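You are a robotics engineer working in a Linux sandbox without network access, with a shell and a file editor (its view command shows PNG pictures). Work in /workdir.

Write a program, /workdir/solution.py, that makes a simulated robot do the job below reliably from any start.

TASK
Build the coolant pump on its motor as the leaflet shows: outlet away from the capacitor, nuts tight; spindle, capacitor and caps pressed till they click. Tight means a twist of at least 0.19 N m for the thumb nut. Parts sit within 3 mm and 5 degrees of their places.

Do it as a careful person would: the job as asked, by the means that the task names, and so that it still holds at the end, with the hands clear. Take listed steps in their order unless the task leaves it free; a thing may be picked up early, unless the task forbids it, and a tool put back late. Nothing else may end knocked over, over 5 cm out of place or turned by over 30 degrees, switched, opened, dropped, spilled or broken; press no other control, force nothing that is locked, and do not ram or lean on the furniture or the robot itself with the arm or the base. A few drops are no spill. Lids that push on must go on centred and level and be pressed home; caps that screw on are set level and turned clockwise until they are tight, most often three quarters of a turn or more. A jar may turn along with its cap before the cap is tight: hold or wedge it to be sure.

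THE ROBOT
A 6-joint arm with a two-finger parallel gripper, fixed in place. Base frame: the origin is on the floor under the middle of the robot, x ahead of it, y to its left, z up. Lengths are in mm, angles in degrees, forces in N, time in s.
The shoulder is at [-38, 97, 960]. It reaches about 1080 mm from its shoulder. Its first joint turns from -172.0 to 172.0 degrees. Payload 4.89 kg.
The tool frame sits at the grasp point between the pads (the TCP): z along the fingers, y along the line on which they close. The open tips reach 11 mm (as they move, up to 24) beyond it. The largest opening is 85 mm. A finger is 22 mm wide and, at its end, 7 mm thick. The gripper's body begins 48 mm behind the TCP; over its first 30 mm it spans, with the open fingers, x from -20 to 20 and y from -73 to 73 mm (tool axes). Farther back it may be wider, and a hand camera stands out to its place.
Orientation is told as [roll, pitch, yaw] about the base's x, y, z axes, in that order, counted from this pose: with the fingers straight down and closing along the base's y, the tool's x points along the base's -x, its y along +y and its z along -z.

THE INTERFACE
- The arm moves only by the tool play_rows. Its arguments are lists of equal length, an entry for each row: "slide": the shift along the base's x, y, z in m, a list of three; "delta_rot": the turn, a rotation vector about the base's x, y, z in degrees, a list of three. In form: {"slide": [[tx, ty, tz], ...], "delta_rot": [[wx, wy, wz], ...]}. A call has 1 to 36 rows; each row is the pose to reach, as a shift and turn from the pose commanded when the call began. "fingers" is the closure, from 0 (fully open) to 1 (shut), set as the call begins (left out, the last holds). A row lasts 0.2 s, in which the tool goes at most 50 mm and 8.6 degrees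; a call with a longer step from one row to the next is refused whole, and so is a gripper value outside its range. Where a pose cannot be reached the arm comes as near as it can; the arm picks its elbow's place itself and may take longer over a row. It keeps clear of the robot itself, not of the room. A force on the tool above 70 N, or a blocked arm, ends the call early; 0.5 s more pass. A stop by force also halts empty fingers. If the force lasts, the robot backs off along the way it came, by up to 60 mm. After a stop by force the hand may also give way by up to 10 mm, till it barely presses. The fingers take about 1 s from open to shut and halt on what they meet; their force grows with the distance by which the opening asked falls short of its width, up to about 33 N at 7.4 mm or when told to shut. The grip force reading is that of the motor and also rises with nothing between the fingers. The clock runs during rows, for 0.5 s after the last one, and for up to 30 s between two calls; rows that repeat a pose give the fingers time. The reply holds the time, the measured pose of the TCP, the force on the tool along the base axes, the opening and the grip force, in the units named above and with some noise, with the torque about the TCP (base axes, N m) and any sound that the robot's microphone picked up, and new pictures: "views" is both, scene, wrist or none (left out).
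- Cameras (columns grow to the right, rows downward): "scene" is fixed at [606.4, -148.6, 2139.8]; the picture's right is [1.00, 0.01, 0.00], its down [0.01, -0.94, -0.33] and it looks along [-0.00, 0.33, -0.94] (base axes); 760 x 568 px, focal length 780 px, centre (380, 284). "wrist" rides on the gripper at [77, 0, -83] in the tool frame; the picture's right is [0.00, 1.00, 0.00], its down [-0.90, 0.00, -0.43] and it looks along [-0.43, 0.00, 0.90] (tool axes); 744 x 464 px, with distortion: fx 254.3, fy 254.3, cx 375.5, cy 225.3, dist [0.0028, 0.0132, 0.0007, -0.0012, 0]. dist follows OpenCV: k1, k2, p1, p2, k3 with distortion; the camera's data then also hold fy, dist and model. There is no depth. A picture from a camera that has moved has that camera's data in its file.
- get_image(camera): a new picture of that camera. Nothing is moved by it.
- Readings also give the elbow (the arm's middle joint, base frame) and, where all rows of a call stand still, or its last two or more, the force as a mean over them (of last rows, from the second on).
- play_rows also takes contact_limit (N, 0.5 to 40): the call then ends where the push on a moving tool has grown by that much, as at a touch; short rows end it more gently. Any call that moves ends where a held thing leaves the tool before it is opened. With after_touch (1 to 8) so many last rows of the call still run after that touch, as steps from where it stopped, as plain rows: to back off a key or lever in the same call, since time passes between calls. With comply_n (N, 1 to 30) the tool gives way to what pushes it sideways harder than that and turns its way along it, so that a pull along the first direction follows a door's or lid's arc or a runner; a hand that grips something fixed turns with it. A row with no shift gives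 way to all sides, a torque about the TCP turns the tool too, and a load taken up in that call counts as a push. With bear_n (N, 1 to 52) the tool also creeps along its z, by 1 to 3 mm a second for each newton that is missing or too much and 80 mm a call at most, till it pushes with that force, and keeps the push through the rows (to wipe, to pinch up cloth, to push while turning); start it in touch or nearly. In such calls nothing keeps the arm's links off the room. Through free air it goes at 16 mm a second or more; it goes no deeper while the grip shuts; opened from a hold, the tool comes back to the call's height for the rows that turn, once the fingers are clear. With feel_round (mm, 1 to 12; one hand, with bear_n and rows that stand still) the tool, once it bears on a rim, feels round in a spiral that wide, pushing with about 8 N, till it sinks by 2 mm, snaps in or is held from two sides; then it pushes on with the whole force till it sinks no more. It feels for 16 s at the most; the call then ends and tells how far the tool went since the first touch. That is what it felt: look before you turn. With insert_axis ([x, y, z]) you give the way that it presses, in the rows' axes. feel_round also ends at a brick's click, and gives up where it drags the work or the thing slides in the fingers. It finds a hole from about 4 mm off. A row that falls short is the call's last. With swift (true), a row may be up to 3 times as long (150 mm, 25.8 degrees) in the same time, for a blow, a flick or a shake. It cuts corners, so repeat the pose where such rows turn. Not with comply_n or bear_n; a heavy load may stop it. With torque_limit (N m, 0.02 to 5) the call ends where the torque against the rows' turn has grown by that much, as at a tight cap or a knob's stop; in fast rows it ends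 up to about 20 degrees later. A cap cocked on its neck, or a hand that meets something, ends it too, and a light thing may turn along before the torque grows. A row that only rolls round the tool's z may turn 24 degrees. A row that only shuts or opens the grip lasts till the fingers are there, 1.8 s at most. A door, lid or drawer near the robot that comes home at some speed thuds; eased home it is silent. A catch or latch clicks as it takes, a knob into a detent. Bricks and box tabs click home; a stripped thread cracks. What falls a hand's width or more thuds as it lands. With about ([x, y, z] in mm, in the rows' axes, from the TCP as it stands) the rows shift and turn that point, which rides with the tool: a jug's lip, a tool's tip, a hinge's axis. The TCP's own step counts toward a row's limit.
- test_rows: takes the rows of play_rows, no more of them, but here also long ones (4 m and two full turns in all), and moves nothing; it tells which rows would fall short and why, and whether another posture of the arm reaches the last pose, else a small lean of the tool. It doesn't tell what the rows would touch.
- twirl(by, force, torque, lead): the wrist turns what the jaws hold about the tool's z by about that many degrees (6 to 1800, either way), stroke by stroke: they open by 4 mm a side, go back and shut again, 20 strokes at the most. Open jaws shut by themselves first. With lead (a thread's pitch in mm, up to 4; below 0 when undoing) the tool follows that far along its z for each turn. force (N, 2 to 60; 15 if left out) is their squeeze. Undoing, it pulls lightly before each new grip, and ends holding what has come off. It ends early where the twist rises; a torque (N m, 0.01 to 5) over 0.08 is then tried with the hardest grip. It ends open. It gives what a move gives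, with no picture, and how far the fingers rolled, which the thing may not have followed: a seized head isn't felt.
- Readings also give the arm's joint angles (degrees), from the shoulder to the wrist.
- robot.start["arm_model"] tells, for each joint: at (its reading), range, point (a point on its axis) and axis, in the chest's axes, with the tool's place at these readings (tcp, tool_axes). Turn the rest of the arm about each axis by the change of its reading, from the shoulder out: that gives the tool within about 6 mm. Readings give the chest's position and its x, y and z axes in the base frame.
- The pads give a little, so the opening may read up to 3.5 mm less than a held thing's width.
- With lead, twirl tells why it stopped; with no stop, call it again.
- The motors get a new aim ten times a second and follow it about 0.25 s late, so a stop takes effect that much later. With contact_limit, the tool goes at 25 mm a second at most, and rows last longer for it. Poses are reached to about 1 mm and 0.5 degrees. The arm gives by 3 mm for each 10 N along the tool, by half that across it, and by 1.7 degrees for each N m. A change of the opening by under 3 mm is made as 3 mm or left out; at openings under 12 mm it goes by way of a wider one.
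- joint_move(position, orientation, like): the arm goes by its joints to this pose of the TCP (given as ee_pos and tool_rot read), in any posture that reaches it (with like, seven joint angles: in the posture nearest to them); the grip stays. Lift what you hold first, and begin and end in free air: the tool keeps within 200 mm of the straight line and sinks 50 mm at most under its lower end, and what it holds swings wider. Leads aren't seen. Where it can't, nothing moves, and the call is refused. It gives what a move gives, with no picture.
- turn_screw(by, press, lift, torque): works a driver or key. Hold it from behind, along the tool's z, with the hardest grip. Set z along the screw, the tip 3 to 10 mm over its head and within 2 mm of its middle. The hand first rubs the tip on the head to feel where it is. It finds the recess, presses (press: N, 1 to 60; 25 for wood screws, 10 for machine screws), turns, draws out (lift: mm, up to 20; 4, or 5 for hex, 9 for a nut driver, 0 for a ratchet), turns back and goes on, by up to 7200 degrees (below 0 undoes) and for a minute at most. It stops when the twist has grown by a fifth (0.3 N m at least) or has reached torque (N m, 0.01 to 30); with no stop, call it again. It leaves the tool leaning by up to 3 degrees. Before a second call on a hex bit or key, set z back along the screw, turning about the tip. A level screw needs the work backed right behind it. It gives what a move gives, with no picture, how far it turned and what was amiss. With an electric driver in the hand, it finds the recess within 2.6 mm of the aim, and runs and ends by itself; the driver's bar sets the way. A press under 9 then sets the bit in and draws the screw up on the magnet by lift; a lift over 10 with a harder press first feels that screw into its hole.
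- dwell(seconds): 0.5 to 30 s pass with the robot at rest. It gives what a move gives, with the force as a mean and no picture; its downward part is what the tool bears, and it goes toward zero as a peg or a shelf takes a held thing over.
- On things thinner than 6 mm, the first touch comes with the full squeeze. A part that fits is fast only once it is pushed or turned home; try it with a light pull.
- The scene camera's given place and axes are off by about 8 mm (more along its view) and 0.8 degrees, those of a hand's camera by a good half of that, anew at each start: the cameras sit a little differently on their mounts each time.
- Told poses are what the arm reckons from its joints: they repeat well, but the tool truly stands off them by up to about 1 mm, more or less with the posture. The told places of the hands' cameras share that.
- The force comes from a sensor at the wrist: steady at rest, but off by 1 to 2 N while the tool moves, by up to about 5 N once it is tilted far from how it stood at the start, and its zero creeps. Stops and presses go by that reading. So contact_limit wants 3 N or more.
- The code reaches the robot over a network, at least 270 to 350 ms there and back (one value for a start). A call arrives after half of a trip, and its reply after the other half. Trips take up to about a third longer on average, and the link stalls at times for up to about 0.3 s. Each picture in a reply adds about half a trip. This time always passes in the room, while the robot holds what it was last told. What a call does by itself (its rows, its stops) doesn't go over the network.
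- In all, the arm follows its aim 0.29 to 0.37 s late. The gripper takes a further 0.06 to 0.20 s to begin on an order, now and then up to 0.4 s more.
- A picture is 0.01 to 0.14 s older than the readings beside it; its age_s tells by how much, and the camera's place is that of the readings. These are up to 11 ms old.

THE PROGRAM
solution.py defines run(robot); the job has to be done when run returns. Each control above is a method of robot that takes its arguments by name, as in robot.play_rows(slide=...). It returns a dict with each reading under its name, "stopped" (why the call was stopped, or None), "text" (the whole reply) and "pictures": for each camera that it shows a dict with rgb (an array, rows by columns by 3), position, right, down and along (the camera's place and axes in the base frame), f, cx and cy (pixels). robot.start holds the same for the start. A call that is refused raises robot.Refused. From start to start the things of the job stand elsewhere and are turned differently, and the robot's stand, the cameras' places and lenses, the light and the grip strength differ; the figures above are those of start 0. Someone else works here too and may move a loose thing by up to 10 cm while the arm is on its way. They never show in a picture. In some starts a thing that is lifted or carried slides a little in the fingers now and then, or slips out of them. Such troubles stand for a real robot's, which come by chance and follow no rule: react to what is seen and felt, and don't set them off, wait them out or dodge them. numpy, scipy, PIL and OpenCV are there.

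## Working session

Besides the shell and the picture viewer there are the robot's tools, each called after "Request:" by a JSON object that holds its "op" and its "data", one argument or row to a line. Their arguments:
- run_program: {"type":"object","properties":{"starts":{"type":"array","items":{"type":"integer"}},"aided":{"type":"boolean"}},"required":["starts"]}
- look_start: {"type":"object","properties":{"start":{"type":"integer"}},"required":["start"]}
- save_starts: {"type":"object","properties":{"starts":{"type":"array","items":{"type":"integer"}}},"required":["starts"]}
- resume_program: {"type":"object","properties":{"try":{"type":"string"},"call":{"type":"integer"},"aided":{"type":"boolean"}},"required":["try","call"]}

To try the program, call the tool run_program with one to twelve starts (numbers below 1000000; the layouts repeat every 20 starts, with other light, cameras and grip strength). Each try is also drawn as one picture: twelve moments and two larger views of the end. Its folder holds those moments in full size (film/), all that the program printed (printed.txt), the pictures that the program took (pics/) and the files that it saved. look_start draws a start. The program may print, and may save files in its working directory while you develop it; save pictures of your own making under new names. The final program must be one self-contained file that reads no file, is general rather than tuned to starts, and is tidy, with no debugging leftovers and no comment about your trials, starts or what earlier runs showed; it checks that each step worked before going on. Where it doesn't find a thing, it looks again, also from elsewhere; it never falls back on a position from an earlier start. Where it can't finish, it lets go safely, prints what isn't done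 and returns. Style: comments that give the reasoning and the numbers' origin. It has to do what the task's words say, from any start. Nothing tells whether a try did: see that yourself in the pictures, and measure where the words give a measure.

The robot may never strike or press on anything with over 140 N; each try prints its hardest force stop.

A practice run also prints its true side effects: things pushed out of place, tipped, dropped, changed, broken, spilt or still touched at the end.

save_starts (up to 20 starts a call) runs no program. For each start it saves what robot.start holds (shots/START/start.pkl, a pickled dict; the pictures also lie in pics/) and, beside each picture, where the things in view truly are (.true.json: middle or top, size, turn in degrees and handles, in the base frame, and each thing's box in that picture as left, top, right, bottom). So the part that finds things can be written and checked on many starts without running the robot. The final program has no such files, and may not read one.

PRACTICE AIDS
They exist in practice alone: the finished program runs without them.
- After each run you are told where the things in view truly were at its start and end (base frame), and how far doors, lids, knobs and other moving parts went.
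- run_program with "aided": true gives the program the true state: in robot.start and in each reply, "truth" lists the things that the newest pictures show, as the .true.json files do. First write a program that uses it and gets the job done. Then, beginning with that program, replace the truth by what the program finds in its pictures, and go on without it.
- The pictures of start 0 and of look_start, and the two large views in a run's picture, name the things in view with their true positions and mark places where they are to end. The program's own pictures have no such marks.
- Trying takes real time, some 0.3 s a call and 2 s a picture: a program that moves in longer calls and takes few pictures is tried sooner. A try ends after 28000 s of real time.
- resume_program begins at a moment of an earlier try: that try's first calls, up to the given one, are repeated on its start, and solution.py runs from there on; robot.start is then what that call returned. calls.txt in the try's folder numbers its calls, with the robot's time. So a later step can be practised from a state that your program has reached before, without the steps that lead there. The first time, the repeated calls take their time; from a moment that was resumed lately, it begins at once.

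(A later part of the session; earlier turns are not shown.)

Request:
{"op": "run_program", "data": {
  "starts": [41,42,43,44,45,46,49,50,51,52,55,56],
  "aided": true
}}

```text
start 41: the program ran to its end; ended at 2371 s after 459 calls; force stops 1, the hardest at 70 N; side effects: none; picture: runs/027_start41/film.png
truly, at the start (base frame, mm): pump motor middle [518.0, 434.0, 816.0], turned 54.0 degrees; magnet can middle [129.0, 619.0, 760.0], turned -46.0 degrees; thrust washer middle [258.0, 470.0, 761.0], turned -45.0 degrees; magnet impeller middle [225.0, 370.0, 758.0], turned -87.0 degrees; thrust washer middle [216.0, 513.0, 761.0], turned -45.0 degrees; casing seal middle [279.0, 640.0, 762.0], turned -45.0 degrees; pump casing middle [449.0, 218.0, 781.0], turned 171.0 degrees; ceramic spindle middle [301.0, 513.0, 782.0], turned -45.0 degrees; thumb nut middle [321.0, 378.0, 747.0], turned 81.0 degrees; thumb nut middle [597.0, 144.0, 757.0], turned 88.0 degrees; thumb nut middle [779.0, 348.0, 747.0], turned 36.0 degrees; thumb nut middle [262.0, 316.0, 747.0], turned -18.0 degrees; port cap middle [688.0, 381.0, 748.0], turned 76.0 degrees; port cap middle [375.0, 351.0, 748.0], turned 177.0 degrees; motor capacitor middle [408.0, 624.0, 752.0], turned -45.0 degrees; parts board middle [269.0, 566.0, 761.0], turned -45.0 degrees
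truly, at the end (base frame, mm): pump motor middle [518.0, 434.0, 816.0], turned 54.0 degrees; pump casing middle [539.0, 462.0, 881.0], turned 54.0 degrees; thumb nut middle [520.0, 497.0, 891.0], turned -160.0 degrees; thumb nut middle [478.0, 440.0, 891.0], turned 73.0 degrees; thumb nut middle [536.0, 398.0, 891.0], turned 47.0 degrees; thumb nut middle [577.0, 455.0, 891.0], turned -47.0 degrees; port cap middle [570.0, 504.0, 914.0], turned 147.0 degrees; port cap middle [528.0, 448.0, 913.0], turned 174.0 degrees; motor capacitor middle [475.0, 375.0, 849.0], turned -126.0 degrees; leaflet middle [691.0, 621.0, 873.0], turned -35.0 degrees; parts board middle [642.0, 183.0, 748.0], turned -49.0 degrees; parts board middle [269.0, 566.0, 761.0], turned -45.0 degrees
thumb nut: the part slipped out of the fingers
thumb nut: the part slipped out of the fingers
port cap: the part slipped out of the fingers
all done
t 2371.2 real 3889 in calls 3379 pics 212

start 42: the program ran to its end; ended at 1960 s after 380 calls; force stops 0; side effects: none; picture: runs/027_start42/film.png
truly, at the start (base frame, mm): pump motor middle [330.0, 437.0, 816.0], turned 168.0 degrees; magnet can middle [544.0, 518.0, 760.0], turned 140.0 degrees; thrust washer middle [221.0, 609.0, 761.0], turned -42.0 degrees; magnet impeller middle [432.0, 672.0, 758.0], turned -167.0 degrees; thrust washer middle [176.0, 649.0, 761.0], turned -42.0 degrees; casing seal middle [233.0, 779.0, 762.0], turned -42.0 degrees; pump casing middle [654.0, 335.0, 787.0], turned -61.0 degrees; ceramic spindle middle [261.0, 653.0, 782.0], turned -42.0 degrees; thumb nut middle [598.0, 266.0, 757.0], turned -115.0 degrees; thumb nut middle [535.0, 211.0, 757.0], turned 104.0 degrees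; thumb nut middle [659.0, 193.0, 757.0], turned 21.0 degrees; thumb nut middle [452.0, 567.0, 747.0], turned -31.0 degrees; port cap middle [617.0, 154.0, 758.0], turned -141.0 degrees; port cap middle [382.0, 279.0, 748.0], turned -39.0 degrees; motor capacitor middle [100.0, 622.0, 752.0], turned -82.0 degrees; parts board middle [579.0, 246.0, 748.0], turned -57.0 degrees
truly, at the end (base frame, mm): pump motor middle [330.0, 437.0, 816.0], turned 168.0 degrees; pump casing middle [295.0, 444.0, 881.0], turned 168.0 degrees; thumb nut middle [286.0, 483.0, 891.0], turned -131.0 degrees; thumb nut middle [355.0, 468.0, 891.0], turned 62.0 degrees; thumb nut middle [340.0, 398.0, 891.0], turned 15.0 degrees; thumb nut middle [271.0, 413.0, 891.0], turned -31.0 degrees; port cap middle [244.0, 455.0, 913.0], turned -93.0 degrees; port cap middle [313.0, 440.0, 913.0], turned -21.0 degrees; motor capacitor middle [401.0, 422.0, 850.0], turned -65.0 degrees; parts board middle [227.0, 705.0, 761.0], turned -42.0 degrees; leaflet middle [598.0, 783.0, 873.0], turned -36.0 degrees; parts board middle [579.0, 246.0, 748.0], turned -57.0 degrees
all done
t 1960.3 real 3551 in calls 3147 pics 162

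start 43: the program ran to its end; ended at 1277 s after 276 calls; force stops 0; side effects: none; picture: runs/027_start43/film.png
truly, at the start (base frame, mm): pump motor middle [485.0, 357.0, 816.0], turned 50.0 degrees; magnet can middle [216.0, 535.0, 760.0], turned 147.0 degrees; thrust washer middle [324.0, 593.0, 761.0], turned -35.0 degrees; magnet impeller middle [616.0, 566.0, 758.0], turned 103.0 degrees; thrust washer middle [275.0, 627.0, 761.0], turned -35.0 degrees; casing seal middle [317.0, 763.0, 762.0], turned -35.0 degrees; pump casing middle [762.0, 368.0, 787.0], turned -139.0 degrees; ceramic spindle middle [359.0, 641.0, 782.0], turned -35.0 degrees; thumb nut middle [860.0, 345.0, 752.0], turned -137.0 degrees; thumb nut middle [400.0, 457.0, 747.0], turned 166.0 degrees; thumb nut middle [618.0, 173.0, 747.0], turned -3.0 degrees; thumb nut middle [850.0, 225.0, 751.0], turned -125.0 degrees; port cap middle [565.0, 202.0, 748.0], turned -136.0 degrees; port cap middle [614.0, 480.0, 748.0], turned 150.0 degrees; motor capacitor middle [188.0, 662.0, 762.0], turned -172.0 degrees; parts board middle [318.0, 688.0, 761.0], turned -35.0 degrees
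truly, at the end (base frame, mm): pump motor middle [485.0, 357.0, 816.0], turned 50.0 degrees; magnet can middle [496.0, 371.0, 834.0], turned 126.0 degrees; thrust washer middle [179.0, 548.0, 741.0], turned -103.0 degrees; magnet impeller middle [497.0, 371.0, 848.0], turned 138.0 degrees; casing seal middle [317.0, 763.0, 762.0], turned -35.0 degrees; pump casing middle [762.0, 368.0, 787.0], turned -139.0 degrees; ceramic spindle middle [496.0, 371.0, 846.0], turned -161.0 degrees; thumb nut middle [860.0, 345.0, 752.0], turned -137.0 degrees; thumb nut middle [400.0, 457.0, 747.0], turned 166.0 degrees; thumb nut middle [618.0, 173.0, 747.0], turned -3.0 degrees; thumb nut middle [850.0, 225.0, 751.0], turned -125.0 degrees; port cap middle [565.0, 202.0, 748.0], turned -136.0 degrees; port cap middle [614.0, 480.0, 748.0], turned 150.0 degrees; motor capacitor middle [188.0, 662.0, 762.0], turned -172.0 degrees; parts board middle [318.0, 688.0, 761.0], turned -35.0 degrees
spindle: forced
thrust washer: forced
thrust washer: the fingers did not close on the thrust washer
thrust washer: the part slipped out of the fingers
thrust washer: the fingers did not close on the thrust washer
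thrust washer: the part slipped out of the fingers
thrust washer: the fingers did not close on the thrust washer
thrust washer: the part slipped out of the fingers
thrust washer: the fingers did not close on the thrust washer
step 4 Trouble('the thrust washer could not be fitted')
t 1277.1 real 1526 in calls 918 pics 141

start 44: the program ran to its end; ended at 3344 s after 679 calls; force stops 0; side effects: mp cap1 on the floor; mp cap2 on the floor; picture: runs/027_start44/film.png
truly, at the start (base frame, mm): pump motor middle [442.0, 442.0, 816.0], turned 60.0 degrees; magnet can middle [206.0, 433.0, 760.0], turned -154.0 degrees; thrust washer middle [249.0, 488.0, 761.0], turned -49.0 degrees; magnet impeller middle [282.0, 816.0, 758.0], turned -38.0 degrees; thrust washer middle [210.0, 533.0, 761.0], turned -49.0 degrees; casing seal middle [282.0, 656.0, 762.0], turned -49.0 degrees; pump casing middle [758.0, 258.0, 784.0], turned 98.0 degrees; ceramic spindle middle [294.0, 527.0, 782.0], turned -49.0 degrees; thumb nut middle [369.0, 316.0, 747.0], turned -12.0 degrees; thumb nut middle [361.0, 246.0, 747.0], turned 151.0 degrees; thumb nut middle [530.0, 59.0, 747.0], turned 7.0 degrees; thumb nut middle [411.0, 168.0, 747.0], turned 40.0 degrees; port cap middle [557.0, 345.0, 748.0], turned -94.0 degrees; port cap middle [424.0, 228.0, 748.0], turned -143.0 degrees; motor capacitor middle [368.0, 702.0, 752.0], turned 83.0 degrees; parts board middle [266.0, 582.0, 761.0], turned -49.0 degrees
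truly, at the end (base frame, mm): pump motor middle [443.0, 442.0, 816.0], turned 60.0 degrees; pump casing middle [461.0, 472.0, 881.0], turned 60.0 degrees; thumb nut middle [439.0, 505.0, 891.0], turned -57.0 degrees; thumb nut middle [500.0, 470.0, 891.0], turned 54.0 degrees; thumb nut middle [403.0, 444.0, 891.0], turned 48.0 degrees; motor capacitor middle [368.0, 702.0, 752.0], turned 83.0 degrees; leaflet middle [614.0, 680.0, 873.0], turned -34.0 degrees; parts board middle [620.0, 206.0, 748.0], turned -49.0 degrees
thumb nut: the part slipped out of the fingers
thumb nut: the thumb nut has slid in the fingers
port cap: the part slipped out of the fingers
port cap: the port cap has slid in the fingers
port cap: the part slipped out of the fingers
port cap: no port cap is to be seen
port cap: no port cap is to be seen
port cap: no port cap is to be seen
port cap: no port cap is to be seen
step 11 Trouble('the port cap could not be fitted')
t 3344.0 real 4514 in calls 3715 pics 394

start 45: the program ran to its end; ended at 2565 s after 490 calls; force stops 0; side effects: none; picture: runs/027_start45/film.png
truly, at the start (base frame, mm): pump motor middle [433.0, 307.0, 816.0], turned 46.0 degrees; magnet can middle [113.0, 450.0, 763.0], turned -180.0 degrees; thrust washer middle [273.0, 383.0, 761.0], turned -50.0 degrees; magnet impeller middle [351.0, 661.0, 758.0], turned -62.0 degrees; thrust washer middle [235.0, 429.0, 761.0], turned -50.0 degrees; casing seal middle [310.0, 550.0, 762.0], turned -50.0 degrees; pump casing middle [725.0, 231.0, 787.0], turned -165.0 degrees; ceramic spindle middle [319.0, 422.0, 782.0], turned -50.0 degrees; thumb nut middle [654.0, -53.0, 747.0], turned 141.0 degrees; thumb nut middle [553.0, 497.0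, 747.0], turned -77.0 degrees; thumb nut middle [777.0, 128.0, 757.0], turned 32.0 degrees; thumb nut middle [593.0, 378.0, 747.0], turned 100.0 degrees; port cap middle [705.0, 14.0, 754.0], turned -11.0 degrees; port cap middle [488.0, 185.0, 748.0], turned 114.0 degrees; motor capacitor middle [482.0, 523.0, 752.0], turned 150.0 degrees; parts board middle [679.0, 160.0, 748.0], turned -44.0 degrees
truly, at the end (base frame, mm): pump motor middle [433.0, 307.0, 816.0], turned 46.0 degrees; pump casing middle [458.0, 332.0, 881.0], turned 45.0 degrees; thumb nut middle [395.0, 319.0, 891.0], turned 172.0 degrees; thumb nut middle [446.0, 269.0, 891.0], turned -102.0 degrees; thumb nut middle [495.0, 320.0, 891.0], turned 50.0 degrees; thumb nut middle [444.0, 369.0, 891.0], turned 74.0 degrees; port cap middle [494.0, 369.0, 913.0], turned 65.0 degrees; port cap middle [445.0, 319.0, 913.0], turned 69.0 degrees; motor capacitor middle [67.0, 585.0, 752.0], turned 160.0 degrees; parts board middle [292.0, 477.0, 761.0], turned -50.0 degrees; parts board middle [679.0, 160.0, 748.0], turned -44.0 degrees
magnet can: the magnet can has been moved
capacitor: there is no clear way for the arm
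capacitor: there is no clear way for the arm
all done
t 2565.0 real 4056 in calls 3545 pics 220

start 46: the program ran to its end; ended at 1213 s after 261 calls; force stops 0; side effects: none; picture: runs/027_start46/film.png
truly, at the start (base frame, mm): pump motor middle [621.0, 487.0, 816.0], turned 50.0 degrees; magnet can middle [235.0, 544.0, 760.0], turned -36.0 degrees; thrust washer middle [391.0, 519.0, 761.0], turned -33.0 degrees; magnet impeller middle [520.0, 393.0, 758.0], turned 36.0 degrees; thrust washer middle [341.0, 551.0, 761.0], turned -33.0 degrees; casing seal middle [375.0, 689.0, 762.0], turned -33.0 degrees; pump casing middle [829.0, 307.0, 787.0], turned -67.0 degrees; ceramic spindle middle [423.0, 569.0, 782.0], turned -33.0 degrees; thumb nut middle [581.0, 219.0, 747.0], turned 127.0 degrees; thumb nut middle [791.0, 69.0, 747.0], turned 126.0 degrees; thumb nut middle [764.0, 455.0, 747.0], turned -92.0 degrees; thumb nut middle [753.0, 132.0, 757.0], turned 101.0 degrees; port cap middle [698.0, 388.0, 748.0], turned 14.0 degrees; port cap middle [636.0, 229.0, 754.0], turned -149.0 degrees; motor capacitor middle [497.0, 624.0, 762.0], turned -48.0 degrees; parts board middle [771.0, 276.0, 748.0], turned -45.0 degrees
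truly, at the end (base frame, mm): pump motor middle [621.0, 487.0, 816.0], turned 50.0 degrees; magnet can middle [632.0, 501.0, 834.0], turned -46.0 degrees; magnet impeller middle [632.0, 501.0, 848.0], turned 45.0 degrees; thrust washer middle [632.0, 501.0, 868.0], turned -92.0 degrees; casing seal middle [595.0, 481.0, 855.0], turned -122.0 degrees; pump casing middle [795.0, 250.0, 787.0], turned -68.0 degrees; ceramic spindle middle [632.0, 501.0, 846.0], turned -130.0 degrees; thumb nut middle [581.0, 219.0, 747.0], turned 127.0 degrees; thumb nut middle [791.0, 69.0, 747.0], turned 126.0 degrees; thumb nut middle [764.0, 455.0, 747.0], turned -92.0 degrees; thumb nut middle [753.0, 132.0, 757.0], turned 101.0 degrees; port cap middle [698.0, 388.0, 748.0], turned 14.0 degrees; port cap middle [636.0, 229.0, 754.0], turned -149.0 degrees; motor capacitor middle [497.0, 624.0, 762.0], turned -48.0 degrees; leaflet middle [779.0, 689.0, 873.0], turned -37.0 degrees; parts board middle [381.0, 614.0, 761.0], turned -33.0 degrees
spindle: forced
thrust washer: forced
seal: forced
seal: there is no room to set the seal down
seal: there is no room to set the seal down
seal: there is no room to set the seal down
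seal: there is no room to set the seal down
seal: there is no room to set the seal down
seal: there is no room to set the seal down
step 5 Trouble('the seal could not be fitted')
t 1212.6 real 1835 in calls 1184 pics 152

start 49: the program ran to its end; ended at 911 s after 156 calls; force stops 0; side effects: none; picture: runs/027_start49/film.png
truly, at the start (base frame, mm): pump motor middle [532.0, 573.0, 816.0], turned 44.0 degrees; magnet can middle [479.0, 706.0, 763.0], turned -52.0 degrees; thrust washer middle [303.0, 563.0, 761.0], turned -40.0 degrees; magnet impeller middle [212.0, 698.0, 768.0], turned -121.0 degrees; thrust washer middle [257.0, 602.0, 761.0], turned -40.0 degrees; casing seal middle [311.0, 734.0, 762.0], turned -40.0 degrees; pump casing middle [734.0, 396.0, 787.0], turned -53.0 degrees; ceramic spindle middle [342.0, 608.0, 782.0], turned -40.0 degrees; thumb nut middle [495.0, 381.0, 747.0], turned -17.0 degrees; thumb nut middle [847.0, 309.0, 757.0], turned 78.0 degrees; thumb nut middle [707.0, 284.0, 757.0], turned -174.0 degrees; thumb nut middle [398.0, 510.0, 747.0], turned 172.0 degrees; port cap middle [722.0, 157.0, 753.0], turned 165.0 degrees; port cap middle [517.0, 318.0, 748.0], turned 84.0 degrees; motor capacitor middle [272.0, 829.0, 752.0], turned 31.0 degrees; parts board middle [737.0, 320.0, 748.0], turned -42.0 degrees
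truly, at the end (base frame, mm): pump motor middle [532.0, 573.0, 816.0], turned 44.0 degrees; magnet can middle [134.0, 800.0, 763.0], turned -104.0 degrees; thrust washer middle [303.0, 563.0, 761.0], turned -40.0 degrees; magnet impeller middle [212.0, 698.0, 768.0], turned -121.0 degrees; casing seal middle [311.0, 734.0, 762.0], turned -40.0 degrees; pump casing middle [734.0, 396.0, 787.0], turned -53.0 degrees; ceramic spindle middle [342.0, 608.0, 782.0], turned -40.0 degrees; thumb nut middle [495.0, 381.0, 747.0], turned -17.0 degrees; thumb nut middle [847.0, 309.0, 757.0], turned 78.0 degrees; thumb nut middle [707.0, 284.0, 757.0], turned -174.0 degrees; thumb nut middle [398.0, 510.0, 747.0], turned 172.0 degrees; port cap middle [722.0, 157.0, 753.0], turned 165.0 degrees; port cap middle [517.0, 318.0, 748.0], turned 84.0 degrees; motor capacitor middle [272.0, 829.0, 752.0], turned 31.0 degrees; parts board middle [306.0, 659.0, 761.0], turned -40.0 degrees
magnet can: there is no room to set the magnet can down
magnet can: there is no room to set the magnet can down
magnet can: there is no room to set the magnet can down
magnet can: there is no room to set the magnet can down
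magnet can: there is no room to set the magnet can down
magnet can: there is no room to set the magnet can down
magnet can: there is no room to set the magnet can down
step 0 Trouble('the magnet can could not be fitted')
t 910.4 real 1421 in calls 724 pics 97

start 50: the program ran to its end; ended at 2015 s after 383 calls; force stops 0; side effects: none; picture: runs/027_start50/film.png
truly, at the start (base frame, mm): pump motor middle [511.0, 465.0, 816.0], turned -45.0 degrees; magnet can middle [476.0, 680.0, 760.0], turned 22.0 degrees; thrust washer middle [315.0, 545.0, 761.0], turned -38.0 degrees; magnet impeller middle [455.0, 345.0, 758.0], turned -150.0 degrees; thrust washer middle [268.0, 581.0, 761.0], turned -38.0 degrees; casing seal middle [315.0, 716.0, 762.0], turned -38.0 degrees; pump casing middle [701.0, 397.0, 787.0], turned -162.0 degrees; ceramic spindle middle [352.0, 592.0, 782.0], turned -38.0 degrees; thumb nut middle [853.0, 179.0, 747.0], turned -6.0 degrees; thumb nut middle [606.0, 231.0, 757.0], turned -71.0 degrees; thumb nut middle [345.0, 390.0, 747.0], turned -54.0 degrees; thumb nut middle [413.0, 387.0, 747.0], turned 91.0 degrees; port cap middle [619.0, 291.0, 758.0], turned 78.0 degrees; port cap middle [584.0, 159.0, 748.0], turned -58.0 degrees; motor capacitor middle [330.0, 853.0, 753.0], turned -92.0 degrees
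truly, at the end (base frame, mm): pump motor middle [511.0, 465.0, 816.0], turned -45.0 degrees; pump casing middle [537.0, 440.0, 881.0], turned -45.0 degrees; thumb nut middle [524.0, 502.0, 891.0], turned -17.0 degrees; thumb nut middle [523.0, 402.0, 891.0], turned -44.0 degrees; thumb nut middle [473.0, 452.0, 891.0], turned -122.0 degrees; thumb nut middle [574.0, 452.0, 891.0], turned 76.0 degrees; port cap middle [524.0, 452.0, 913.0], turned 66.0 degrees; port cap middle [574.0, 402.0, 913.0], turned -43.0 degrees; motor capacitor middle [460.0, 516.0, 849.0], turned 39.0 degrees; leaflet middle [752.0, 694.0, 873.0], turned -37.0 degrees; parts board middle [314.0, 641.0, 761.0], turned -38.0 degrees; parts board middle [700.0, 276.0, 748.0], turned -45.0 degrees
all done
t 2015.1 real 3689 in calls 3319 pics 166

start 51: the program ran to its end; ended at 2089 s after 385 calls; force stops 0; side effects: none; picture: runs/027_start51/film.png
truly, at the start (base frame, mm): pump motor middle [510.0, 410.0, 816.0], turned -53.0 degrees; magnet can middle [317.0, 327.0, 760.0], turned -149.0 degrees; thrust washer middle [342.0, 472.0, 761.0], turned -43.0 degrees; magnet impeller middle [375.0, 754.0, 758.0], turned 85.0 degrees; thrust washer middle [298.0, 512.0, 761.0], turned -43.0 degrees; casing seal middle [357.0, 642.0, 762.0], turned -43.0 degrees; pump casing middle [828.0, 256.0, 787.0], turned -176.0 degrees; ceramic spindle middle [383.0, 516.0, 782.0], turned -43.0 degrees; thumb nut middle [672.0, 50.0, 747.0], turned 18.0 degrees; thumb nut middle [621.0, 322.0, 747.0], turned 12.0 degrees; thumb nut middle [683.0, 418.0, 747.0], turned 68.0 degrees; thumb nut middle [530.0, 185.0, 747.0], turned -41.0 degrees; port cap middle [569.0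, 130.0, 748.0], turned 168.0 degrees; port cap middle [494.0, 255.0, 748.0], turned 132.0 degrees; motor capacitor middle [237.0, 559.0, 762.0], turned 141.0 degrees; parts board middle [736.0, 221.0, 748.0], turned -49.0 degrees
truly, at the end (base frame, mm): pump motor middle [510.0, 410.0, 816.0], turned -53.0 degrees; pump casing middle [531.0, 382.0, 881.0], turned -53.0 degrees; thumb nut middle [513.0, 347.0, 891.0], turned 40.0 degrees; thumb nut middle [528.0, 446.0, 891.0], turned 156.0 degrees; thumb nut middle [570.0, 389.0, 891.0], turned 52.0 degrees; thumb nut middle [471.0, 403.0, 891.0], turned -36.0 degrees; port cap middle [563.0, 340.0, 913.0], turned -170.0 degrees; port cap middle [521.0, 396.0, 913.0], turned 139.0 degrees; motor capacitor middle [467.0, 468.0, 849.0], turned 173.0 degrees; leaflet middle [712.0, 642.0, 873.0], turned -43.0 degrees; parts board middle [349.0, 567.0, 761.0], turned -43.0 degrees; parts board middle [736.0, 221.0, 748.0], turned -49.0 degrees
thumb nut: the thumb nut has slid in the fingers
all done
t 2089.2 real 3550 in calls 3077 pics 175

start 52: the program ran to its end; ended at 1665 s after 363 calls; force stops 0; side effects: none; picture: runs/027_start52/film.png
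truly, at the start (base frame, mm): pump motor middle [481.0, 295.0, 816.0], turned -48.0 degrees; magnet can middle [180.0, 544.0, 770.0], turned 125.0 degrees; thrust washer middle [247.0, 419.0, 761.0], turned -65.0 degrees; magnet impeller middle [543.0, 431.0, 758.0], turned 18.0 degrees; thrust washer middle [222.0, 474.0, 761.0], turned -65.0 degrees; casing seal middle [326.0, 571.0, 762.0], turned -65.0 degrees; pump casing middle [785.0, 184.0, 787.0], turned 39.0 degrees; ceramic spindle middle [302.0, 444.0, 782.0], turned -65.0 degrees; thumb nut middle [616.0, 379.0, 747.0], turned -116.0 degrees; thumb nut middle [711.0, 57.0, 757.0], turned -116.0 degrees; thumb nut middle [624.0, 243.0, 757.0], turned -97.0 degrees; thumb nut middle [781.0, 21.0, 747.0], turned -94.0 degrees; port cap middle [606.0, 62.0, 758.0], turned 109.0 degrees; port cap middle [550.0, 89.0, 758.0], turned 166.0 degrees; motor capacitor middle [214.0, 697.0, 753.0], turned 103.0 degrees; parts board middle [659.0, 141.0, 748.0], turned -43.0 degrees
truly, at the end (base frame, mm): pump motor middle [481.0, 295.0, 816.0], turned -48.0 degrees; magnet can middle [492.0, 282.0, 834.0], turned 81.0 degrees; magnet impeller middle [493.0, 281.0, 848.0], turned 18.0 degrees; thrust washer middle [493.0, 281.0, 868.0], turned -88.0 degrees; casing seal middle [475.0, 277.0, 860.0], turned 61.0 degrees; pump casing middle [785.0, 184.0, 787.0], turned 39.0 degrees; ceramic spindle middle [493.0, 281.0, 846.0], turned -74.0 degrees; thumb nut middle [616.0, 379.0, 747.0], turned -116.0 degrees; thumb nut middle [711.0, 57.0, 757.0], turned -116.0 degrees; thumb nut middle [624.0, 243.0, 757.0], turned -97.0 degrees; thumb nut middle [781.0, 21.0, 747.0], turned -94.0 degrees; port cap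 middle [606.0, 62.0, 758.0], turned 109.0 degrees; port cap middle [550.0, 89.0, 758.0], turned 166.0 degrees; motor capacitor middle [214.0, 697.0, 753.0], turned 103.0 degrees; parts board middle [659.0, 141.0, 748.0], turned -43.0 degrees
seal: the part slipped out of the fingers
seal: the fingers did not close on the seal
seal: the part slipped out of the fingers
seal: the part slipped out of the fingers
seal: no seal is to be seen
seal: no seal is to be seen
seal: no seal is to be seen
step 5 Trouble('the seal could not be fitted')
t 1664.5 real 2010 in calls 1121 pics 259

start 55: the program ran to its end; ended at 2009 s after 363 calls; force stops 0; side effects: none; picture: runs/027_start55/film.png
truly, at the start (base frame, mm): pump motor middle [531.0, 518.0, 816.0], turned 46.0 degrees; magnet can middle [393.0, 400.0, 760.0], turned 15.0 degrees; thrust washer middle [296.0, 510.0, 761.0], turned -51.0 degrees; magnet impeller middle [230.0, 768.0, 758.0], turned -158.0 degrees; thrust washer middle [258.0, 556.0, 761.0], turned -51.0 degrees; casing seal middle [335.0, 676.0, 762.0], turned -51.0 degrees; pump casing middle [840.0, 297.0, 787.0], turned -123.0 degrees; ceramic spindle middle [343.0, 547.0, 782.0], turned -51.0 degrees; thumb nut middle [612.0, 424.0, 747.0], turned 79.0 degrees; thumb nut middle [660.0, 305.0, 758.0], turned -25.0 degrees; thumb nut middle [738.0, 192.0, 757.0], turned -56.0 degrees; thumb nut middle [491.0, 307.0, 747.0], turned -83.0 degrees; port cap middle [613.0, 110.0, 748.0], turned 157.0 degrees; port cap middle [537.0, 330.0, 748.0], turned 130.0 degrees; motor capacitor middle [250.0, 668.0, 762.0], turned 145.0 degrees; parts board middle [317.0, 603.0, 761.0], turned -51.0 degrees
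truly, at the end (base frame, mm): pump motor middle [531.0, 518.0, 816.0], turned 46.0 degrees; pump casing middle [557.0, 543.0, 881.0], turned 46.0 degrees; thumb nut middle [543.0, 581.0, 891.0], turned 36.0 degrees; thumb nut middle [594.0, 532.0, 891.0], turned -71.0 degrees; thumb nut middle [494.0, 530.0, 891.0], turned -30.0 degrees; thumb nut middle [544.0, 481.0, 891.0], turned -90.0 degrees; port cap middle [593.0, 581.0, 913.0], turned -157.0 degrees; port cap middle [544.0, 530.0, 913.0], turned 146.0 degrees; motor capacitor middle [481.0, 466.0, 849.0], turned -134.0 degrees; leaflet middle [716.0, 724.0, 873.0], turned -36.0 degrees; parts board middle [317.0, 603.0, 761.0], turned -51.0 degrees; parts board middle [741.0, 281.0, 748.0], turned -31.0 degrees
all done
t 2008.4 real 3554 in calls 3160 pics 165

start 56: the program ran to its end; ended at 233 s after 66 calls; force stops 0; side effects: none; picture: runs/027_start56/film.png
truly, at the start (base frame, mm): pump motor middle [518.0, 500.0, 816.0], turned 25.0 degrees; magnet can middle [375.0, 858.0, 760.0], turned -92.0 degrees; thrust washer middle [362.0, 598.0, 761.0], turned -52.0 degrees; magnet impeller middle [281.0, 588.0, 758.0], turned -179.0 degrees; thrust washer middle [325.0, 646.0, 761.0], turned -52.0 degrees; casing seal middle [403.0, 764.0, 762.0], turned -52.0 degrees; pump casing middle [871.0, 191.0, 777.0], turned -141.0 degrees; ceramic spindle middle [409.0, 635.0, 782.0], turned -52.0 degrees; thumb nut middle [675.0, 431.0, 747.0], turned 150.0 degrees; thumb nut middle [607.0, 296.0, 757.0], turned 32.0 degrees; thumb nut middle [653.0, 165.0, 747.0], turned -126.0 degrees; thumb nut middle [699.0, 244.0, 757.0], turned 11.0 degrees; port cap middle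 [755.0, 366.0, 758.0], turned -160.0 degrees; port cap middle [725.0, 552.0, 748.0], turned 54.0 degrees; motor capacitor middle [371.0, 459.0, 752.0], turned -111.0 degrees; parts board middle [735.0, 311.0, 748.0], turned -45.0 degrees
truly, at the end (base frame, mm): pump motor middle [518.0, 500.0, 816.0], turned 25.0 degrees; magnet can middle [375.0, 858.0, 760.0], turned -92.0 degrees; thrust washer middle [362.0, 598.0, 761.0], turned -52.0 degrees; magnet impeller middle [281.0, 588.0, 758.0], turned -179.0 degrees; thrust washer middle [325.0, 646.0, 761.0], turned -52.0 degrees; casing seal middle [403.0, 764.0, 762.0], turned -52.0 degrees; pump casing middle [871.0, 191.0, 777.0], turned -141.0 degrees; ceramic spindle middle [409.0, 635.0, 782.0], turned -52.0 degrees; thumb nut middle [675.0, 431.0, 747.0], turned 150.0 degrees; thumb nut middle [607.0, 296.0, 757.0], turned 32.0 degrees; thumb nut middle [653.0, 165.0, 747.0], turned -126.0 degrees; thumb nut middle [699.0, 244.0, 757.0], turned 11.0 degrees; port cap middle [755.0, 366.0, 758.0], turned -160.0 degrees; port cap middle [725.0, 552.0, 748.0], turned 54.0 degrees; motor capacitor middle [371.0, 459.0, 752.0], turned -111.0 degrees; parts board middle [384.0, 692.0, 761.0], turned -52.0 degrees
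magnet can: the motor is not seen
magnet can: the motor is not seen
magnet can: the motor is not seen
magnet can: the motor is not seen
magnet can: the motor is not seen
magnet can: the motor is not seen
magnet can: the motor is not seen
step 0 Trouble('the magnet can could not be fitted')
t 233.1 real 237 in calls 144 pics 57
```

```bash
cd /workdir
echo == 45; cut -c1-210 runs/027_start45/log.txt | grep -v "pump d" | awk -F'[][ ]' '$2>405' | grep -v survey; cat runs/027_start45/replies.txt | cut -c1-150 | tail -8; echo == 42;  grep twirl runs/027_start42/log.txt | tail -5;  grep twirl runs/027_start50/log.txt | tail -4
```

```text
== 45
[413 2234] hold d [0.  0.1 0.2] 0 sh 0.42 0.01 w 24.30 at [ 88.4 584.3 797.2] err [ 1.4 -0.7  0.2] lean 89/90
[413 2234] picked tilt 34.06 slant -55.00 width 24.30
[413 2234] TROUBLE NoWay('there is no clear way for the arm')
[437 2350] set down tilt 34.06 at [ 88.  584.  752.7] err [  1.    0.  -70.3] lean 89/90
[437 2350] recovered
[439 2358] locate [-1.7 -0.7 -0.5] 2.79 0.32 1.00
[443 2381] inspect capacitor -> capacitor at [ 87.5 584.2 752. ] err [ 0.5 -0.8 -0. ] lean 90/90 sh 0.61 ev 183
[450 2411] hold d [ 0.1 -0.1  0. ] 0 sh 0.48 0.10 w 24.30 at [ 87.3 584.5 796.8] err [ 0.3 -0.5 -0.2] lean 90/90
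[450 2411] picked tilt 39.64 slant -50.00 width 24.30
[450 2411] TROUBLE NoWay('there is no clear way for the arm')
[469 2503] set down tilt 39.64 at [ 68.  584.  752.3] err [ -0.   -1.  -70.7] lean 90/90
[469 2503] recovered
[471 2512] locate [-1.5 -1.3  3.4] 1.55 0.40 1.00
[475 2525] press touch 77.91
[476 2530] bear 25  [-1.9 -0.6 12.3] 0.00 3
[478 2533] pressed 25 27.51 0.00 0
[479 2538] bear 38  [-6.3 -2.8 34.9] 0.00 3
[481 2542] pressed 38 27.41 0.00 0
[482 2546] bear 52  [-9.3 -3.7 46.8] 0.00 3
[484 2550] pressed 52 27.31 0.00 0
[488 2559] locate [-0.7 -2.   2.1] 0.55 0.41 1.00
[488 2559] == state 14 call 488 real 4054
[97] play_rows ee_pos: [444.7, 318.8, 884.5] | gripper_width: 5.9 | heard: snap
[248] twirl ee_pos: [444.5, 368.9, 917.2] | gripper_width: 36.5 | stopped: the twist at the wrist rose to the torque asked for
[272] twirl ee_pos: [445.1, 268.6, 914.3] | gripper_width: 36.7 | stopped: the twist at the wrist rose to the torque asked for
[293] twirl ee_pos: [495.2, 319.1, 915.7] | gripper_width: 37.5 | stopped: the twist at the wrist rose to the torque asked for
[315] twirl ee_pos: [394.7, 318.0, 915.9] | gripper_width: 37.5 | stopped: the twist at the wrist rose to the torque asked for
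[345] play_rows ee_pos: [445.4, 318.8, 944.3] | gripper_width: 0.0 | heard: snap
[377] play_rows ee_pos: [494.8, 369.4, 944.4] | gripper_width: 0.0 | heard: snap
== 42
[266 1483] twirl  1080.00 178.64 [0.06, 0.0, 0.01]
[267 1548] twirl  900.00 176.74 [0.07, -0.05, 0.02]
[268 1584] twirl the twist at the wrist rose to the torque asked for 227.00 176.84 [0.13, 0.08, 0.01]
[278 1618] twirl the twist at the wrist rose to the torque asked for 0.00 174.34 [0.12, 0.0, 0.04]
[286 1647] twirl the twist at the wrist rose to the torque asked for 8.00 174.54 [0.15, -0.03, 0.03]
[263 1574] twirl  900.00 176.63 [0.03, 0.05, -0.04]
[264 1610] twirl the twist at the wrist rose to the torque asked for 226.00 175.83 [0.03, 0.06, -0.05]
[274 1645] twirl the twist at the wrist rose to the torque asked for 0.00 174.23 [-0.04, 0.04, -0.03]
[282 1674] twirl the twist at the wrist rose to the torque asked for 0.00 174.03 [0.04, 0.0, -0.04]
```

```bash
cd /workdir && for s in 41 44 51 52; do echo == $s; grep -B2 -A0 "TROUBLE" runs/027_start$s/log.txt | grep -v "pump d\|survey\|^--\|no .* is to be seen\|inspect" | cut -c1-175 | head -24; grep -v "twirl\|heard: .*snap" runs/027_start$s/replies.txt | cut -c1-220; done
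```

```text
== 41
[185 670] == state 7 call 185 real 1002
[195 710] TROUBLE Trouble('the part slipped out of the fingers')
[221 852] hold d [ 0.1  0.1 -0.1] 0 sh 0.64 0.02 w 24.30 at [274.6 409.8 792.8] err [ 0.6  0.8 -0.2] lean 180/180
[221 852] picked tilt 55.00 slant -125.00 width 24.30
[222 854] TROUBLE Trouble('the part slipped out of the fingers')
[338 1952] hold d [-0.2  0.1  0.1] 0 sh 0.64 0.02 w 27.20 at [688.5 381.2 792.7] err [0.5 0.2 0.7] lean 180/180
[338 1952] picked tilt 55.00 slant -125.00 width 27.20
[340 1964] TROUBLE Trouble('the part slipped out of the fingers')
[195] play_rows ee_pos: [320.6, 378.5, 815.0] | gripper_width: 0.0 | stopped in row 11: the held thing left the tool; the commanded pose is now the measured one
[222] play_rows ee_pos: [281.0, 398.2, 940.1] | gripper_width: 0.0 | stopped in row 5: the held thing left the tool; the commanded pose is now the measured one
[340] play_rows ee_pos: [666.3, -60.3, 892.5] | gripper_width: 0.0 | heard: thud | stopped in row 2: the held thing left the tool; the commanded pose is now the measured one
== 44
[238 1185] hold d [0.2 0.1 0. ] 0 sh 0.64 -0.00 w 24.10 at [410.8 167.8 792.8] err [-0.2 -0.2 -0.2] lean 0/0
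[238 1185] picked tilt -0.00 slant 0.00 width 24.10
[239 1188] TROUBLE Trouble('the part slipped out of the fingers')
[264 1301] picked tilt -0.00 slant 0.00 width 24.10
[265 1307] hold d [-1.   0.   4.6] -1 sh 0.40 0.26 w 24.10 at [501.  470.2 940.4] err [ 1.   0.2 -1.6] lean 1/0
[265 1307] TROUBLE Trouble('the thumb nut has slid in the fingers')
[338 1923] hold d [-0.7 -0.   0. ] 0 sh 0.68 0.02 w 27.20 at [557.5 344.2 792.1] err [ 0.5 -0.8 -0.9] lean 180/179
[338 1923] picked tilt 55.00 slant -125.00 width 27.20
[339 1930] TROUBLE Trouble('the part slipped out of the fingers')
[362 2036] picked tilt -0.00 slant 0.00 width 27.70
[363 2041] hold d [-1.   0.2 -2.4] 5 sh 0.29 0.27 w 27.70 at [452.3 457.6 967.6] err [ 0.3  0.6 -1.4] lean 5/0
[363 2041] TROUBLE Trouble('the port cap has slid in the fingers')
[367 2053] TROUBLE Trouble('the part slipped out of the fingers')
[380 2110] locate [ 2.5 -0.5 14.8] 0.42 0.17 0.00
[457 2420] recovered
[536 2746] recovered
[613 3063] recovered
[239] play_rows ee_pos: [411.3, 167.8, 906.8] | gripper_width: 0.0 | stopped in row 4: the held thing left the tool; the commanded pose is now the measured one
[339] play_rows ee_pos: [637.4, -32.6, 966.2] | gripper_width: 0.0 | heard: thud | stopped in row 30: the held thing left the tool; the commanded pose is now the measured one
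[340] play_rows ee_pos: [637.4, -32.5, 966.2] | gripper_width: 3.9 | heard: thud
[367] play_rows ee_pos: [40.4, 479.1, 1050.0] | gripper_width: 0.0 | heard: thud | stopped in row 7: the held thing left the tool; the commanded pose is now the measured one
[368] play_rows ee_pos: [40.2, 479.1, 1050.0] | gripper_width: 3.9 | heard: thud, thud, thud
== 51
[196 744] hold d [-1.7 -0.   1. ] -16 sh 0.29 0.44 w 24.80 at [620.5 322.2 791.9] err [-0.5  0.2 -0.1] lean 0/0
[196 744] TROUBLE Trouble('the thumb nut has slid in the fingers')
== 52
[143 542] hold d [-1.   0.3  0. ] 0 sh 0.83 -0.02 w 5.50 at [327.4 570.5 805.9] err [ 0.4 -0.5 -1.1] lean 0/1
[143 542] picked tilt -0.00 slant 0.00 width 5.50
[144 547] TROUBLE Trouble('the part slipped out of the fingers')
[158 628] locate [-0.2  0.  -2.6] 0.52 0.59 0.00
[168 676] TROUBLE Trouble('the fingers did not close on the seal')
[169 677] TROUBLE Trouble('the part slipped out of the fingers')
[200 835] lower False 129.48 [-1.1 -0.4  0.9] off [ 0.1 -0.3] 0
[201 836] TROUBLE Trouble('the part slipped out of the fingers')
[215 913] locate [ 0.3 -0.3 -2.2] 1.09 0.49 0.09
[269 1160] recovered
[321 1431] recovered
[144] play_rows ee_pos: [428.5, 407.0, 939.6] | gripper_width: 0.0 | heard: thud | stopped in row 18: the held thing left the tool; the commanded pose is now the measured one
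[169] play_rows ee_pos: [370.5, 430.2, 778.0] | gripper_width: 2.9 | stopped in row 1: the held thing left the tool; the commanded pose is now the measured one
[201] play_rows ee_pos: [475.0, 300.9, 894.6] | gripper_width: 0.0 | stopped in row 1: the held thing left the tool; the commanded pose is now the measured one
```

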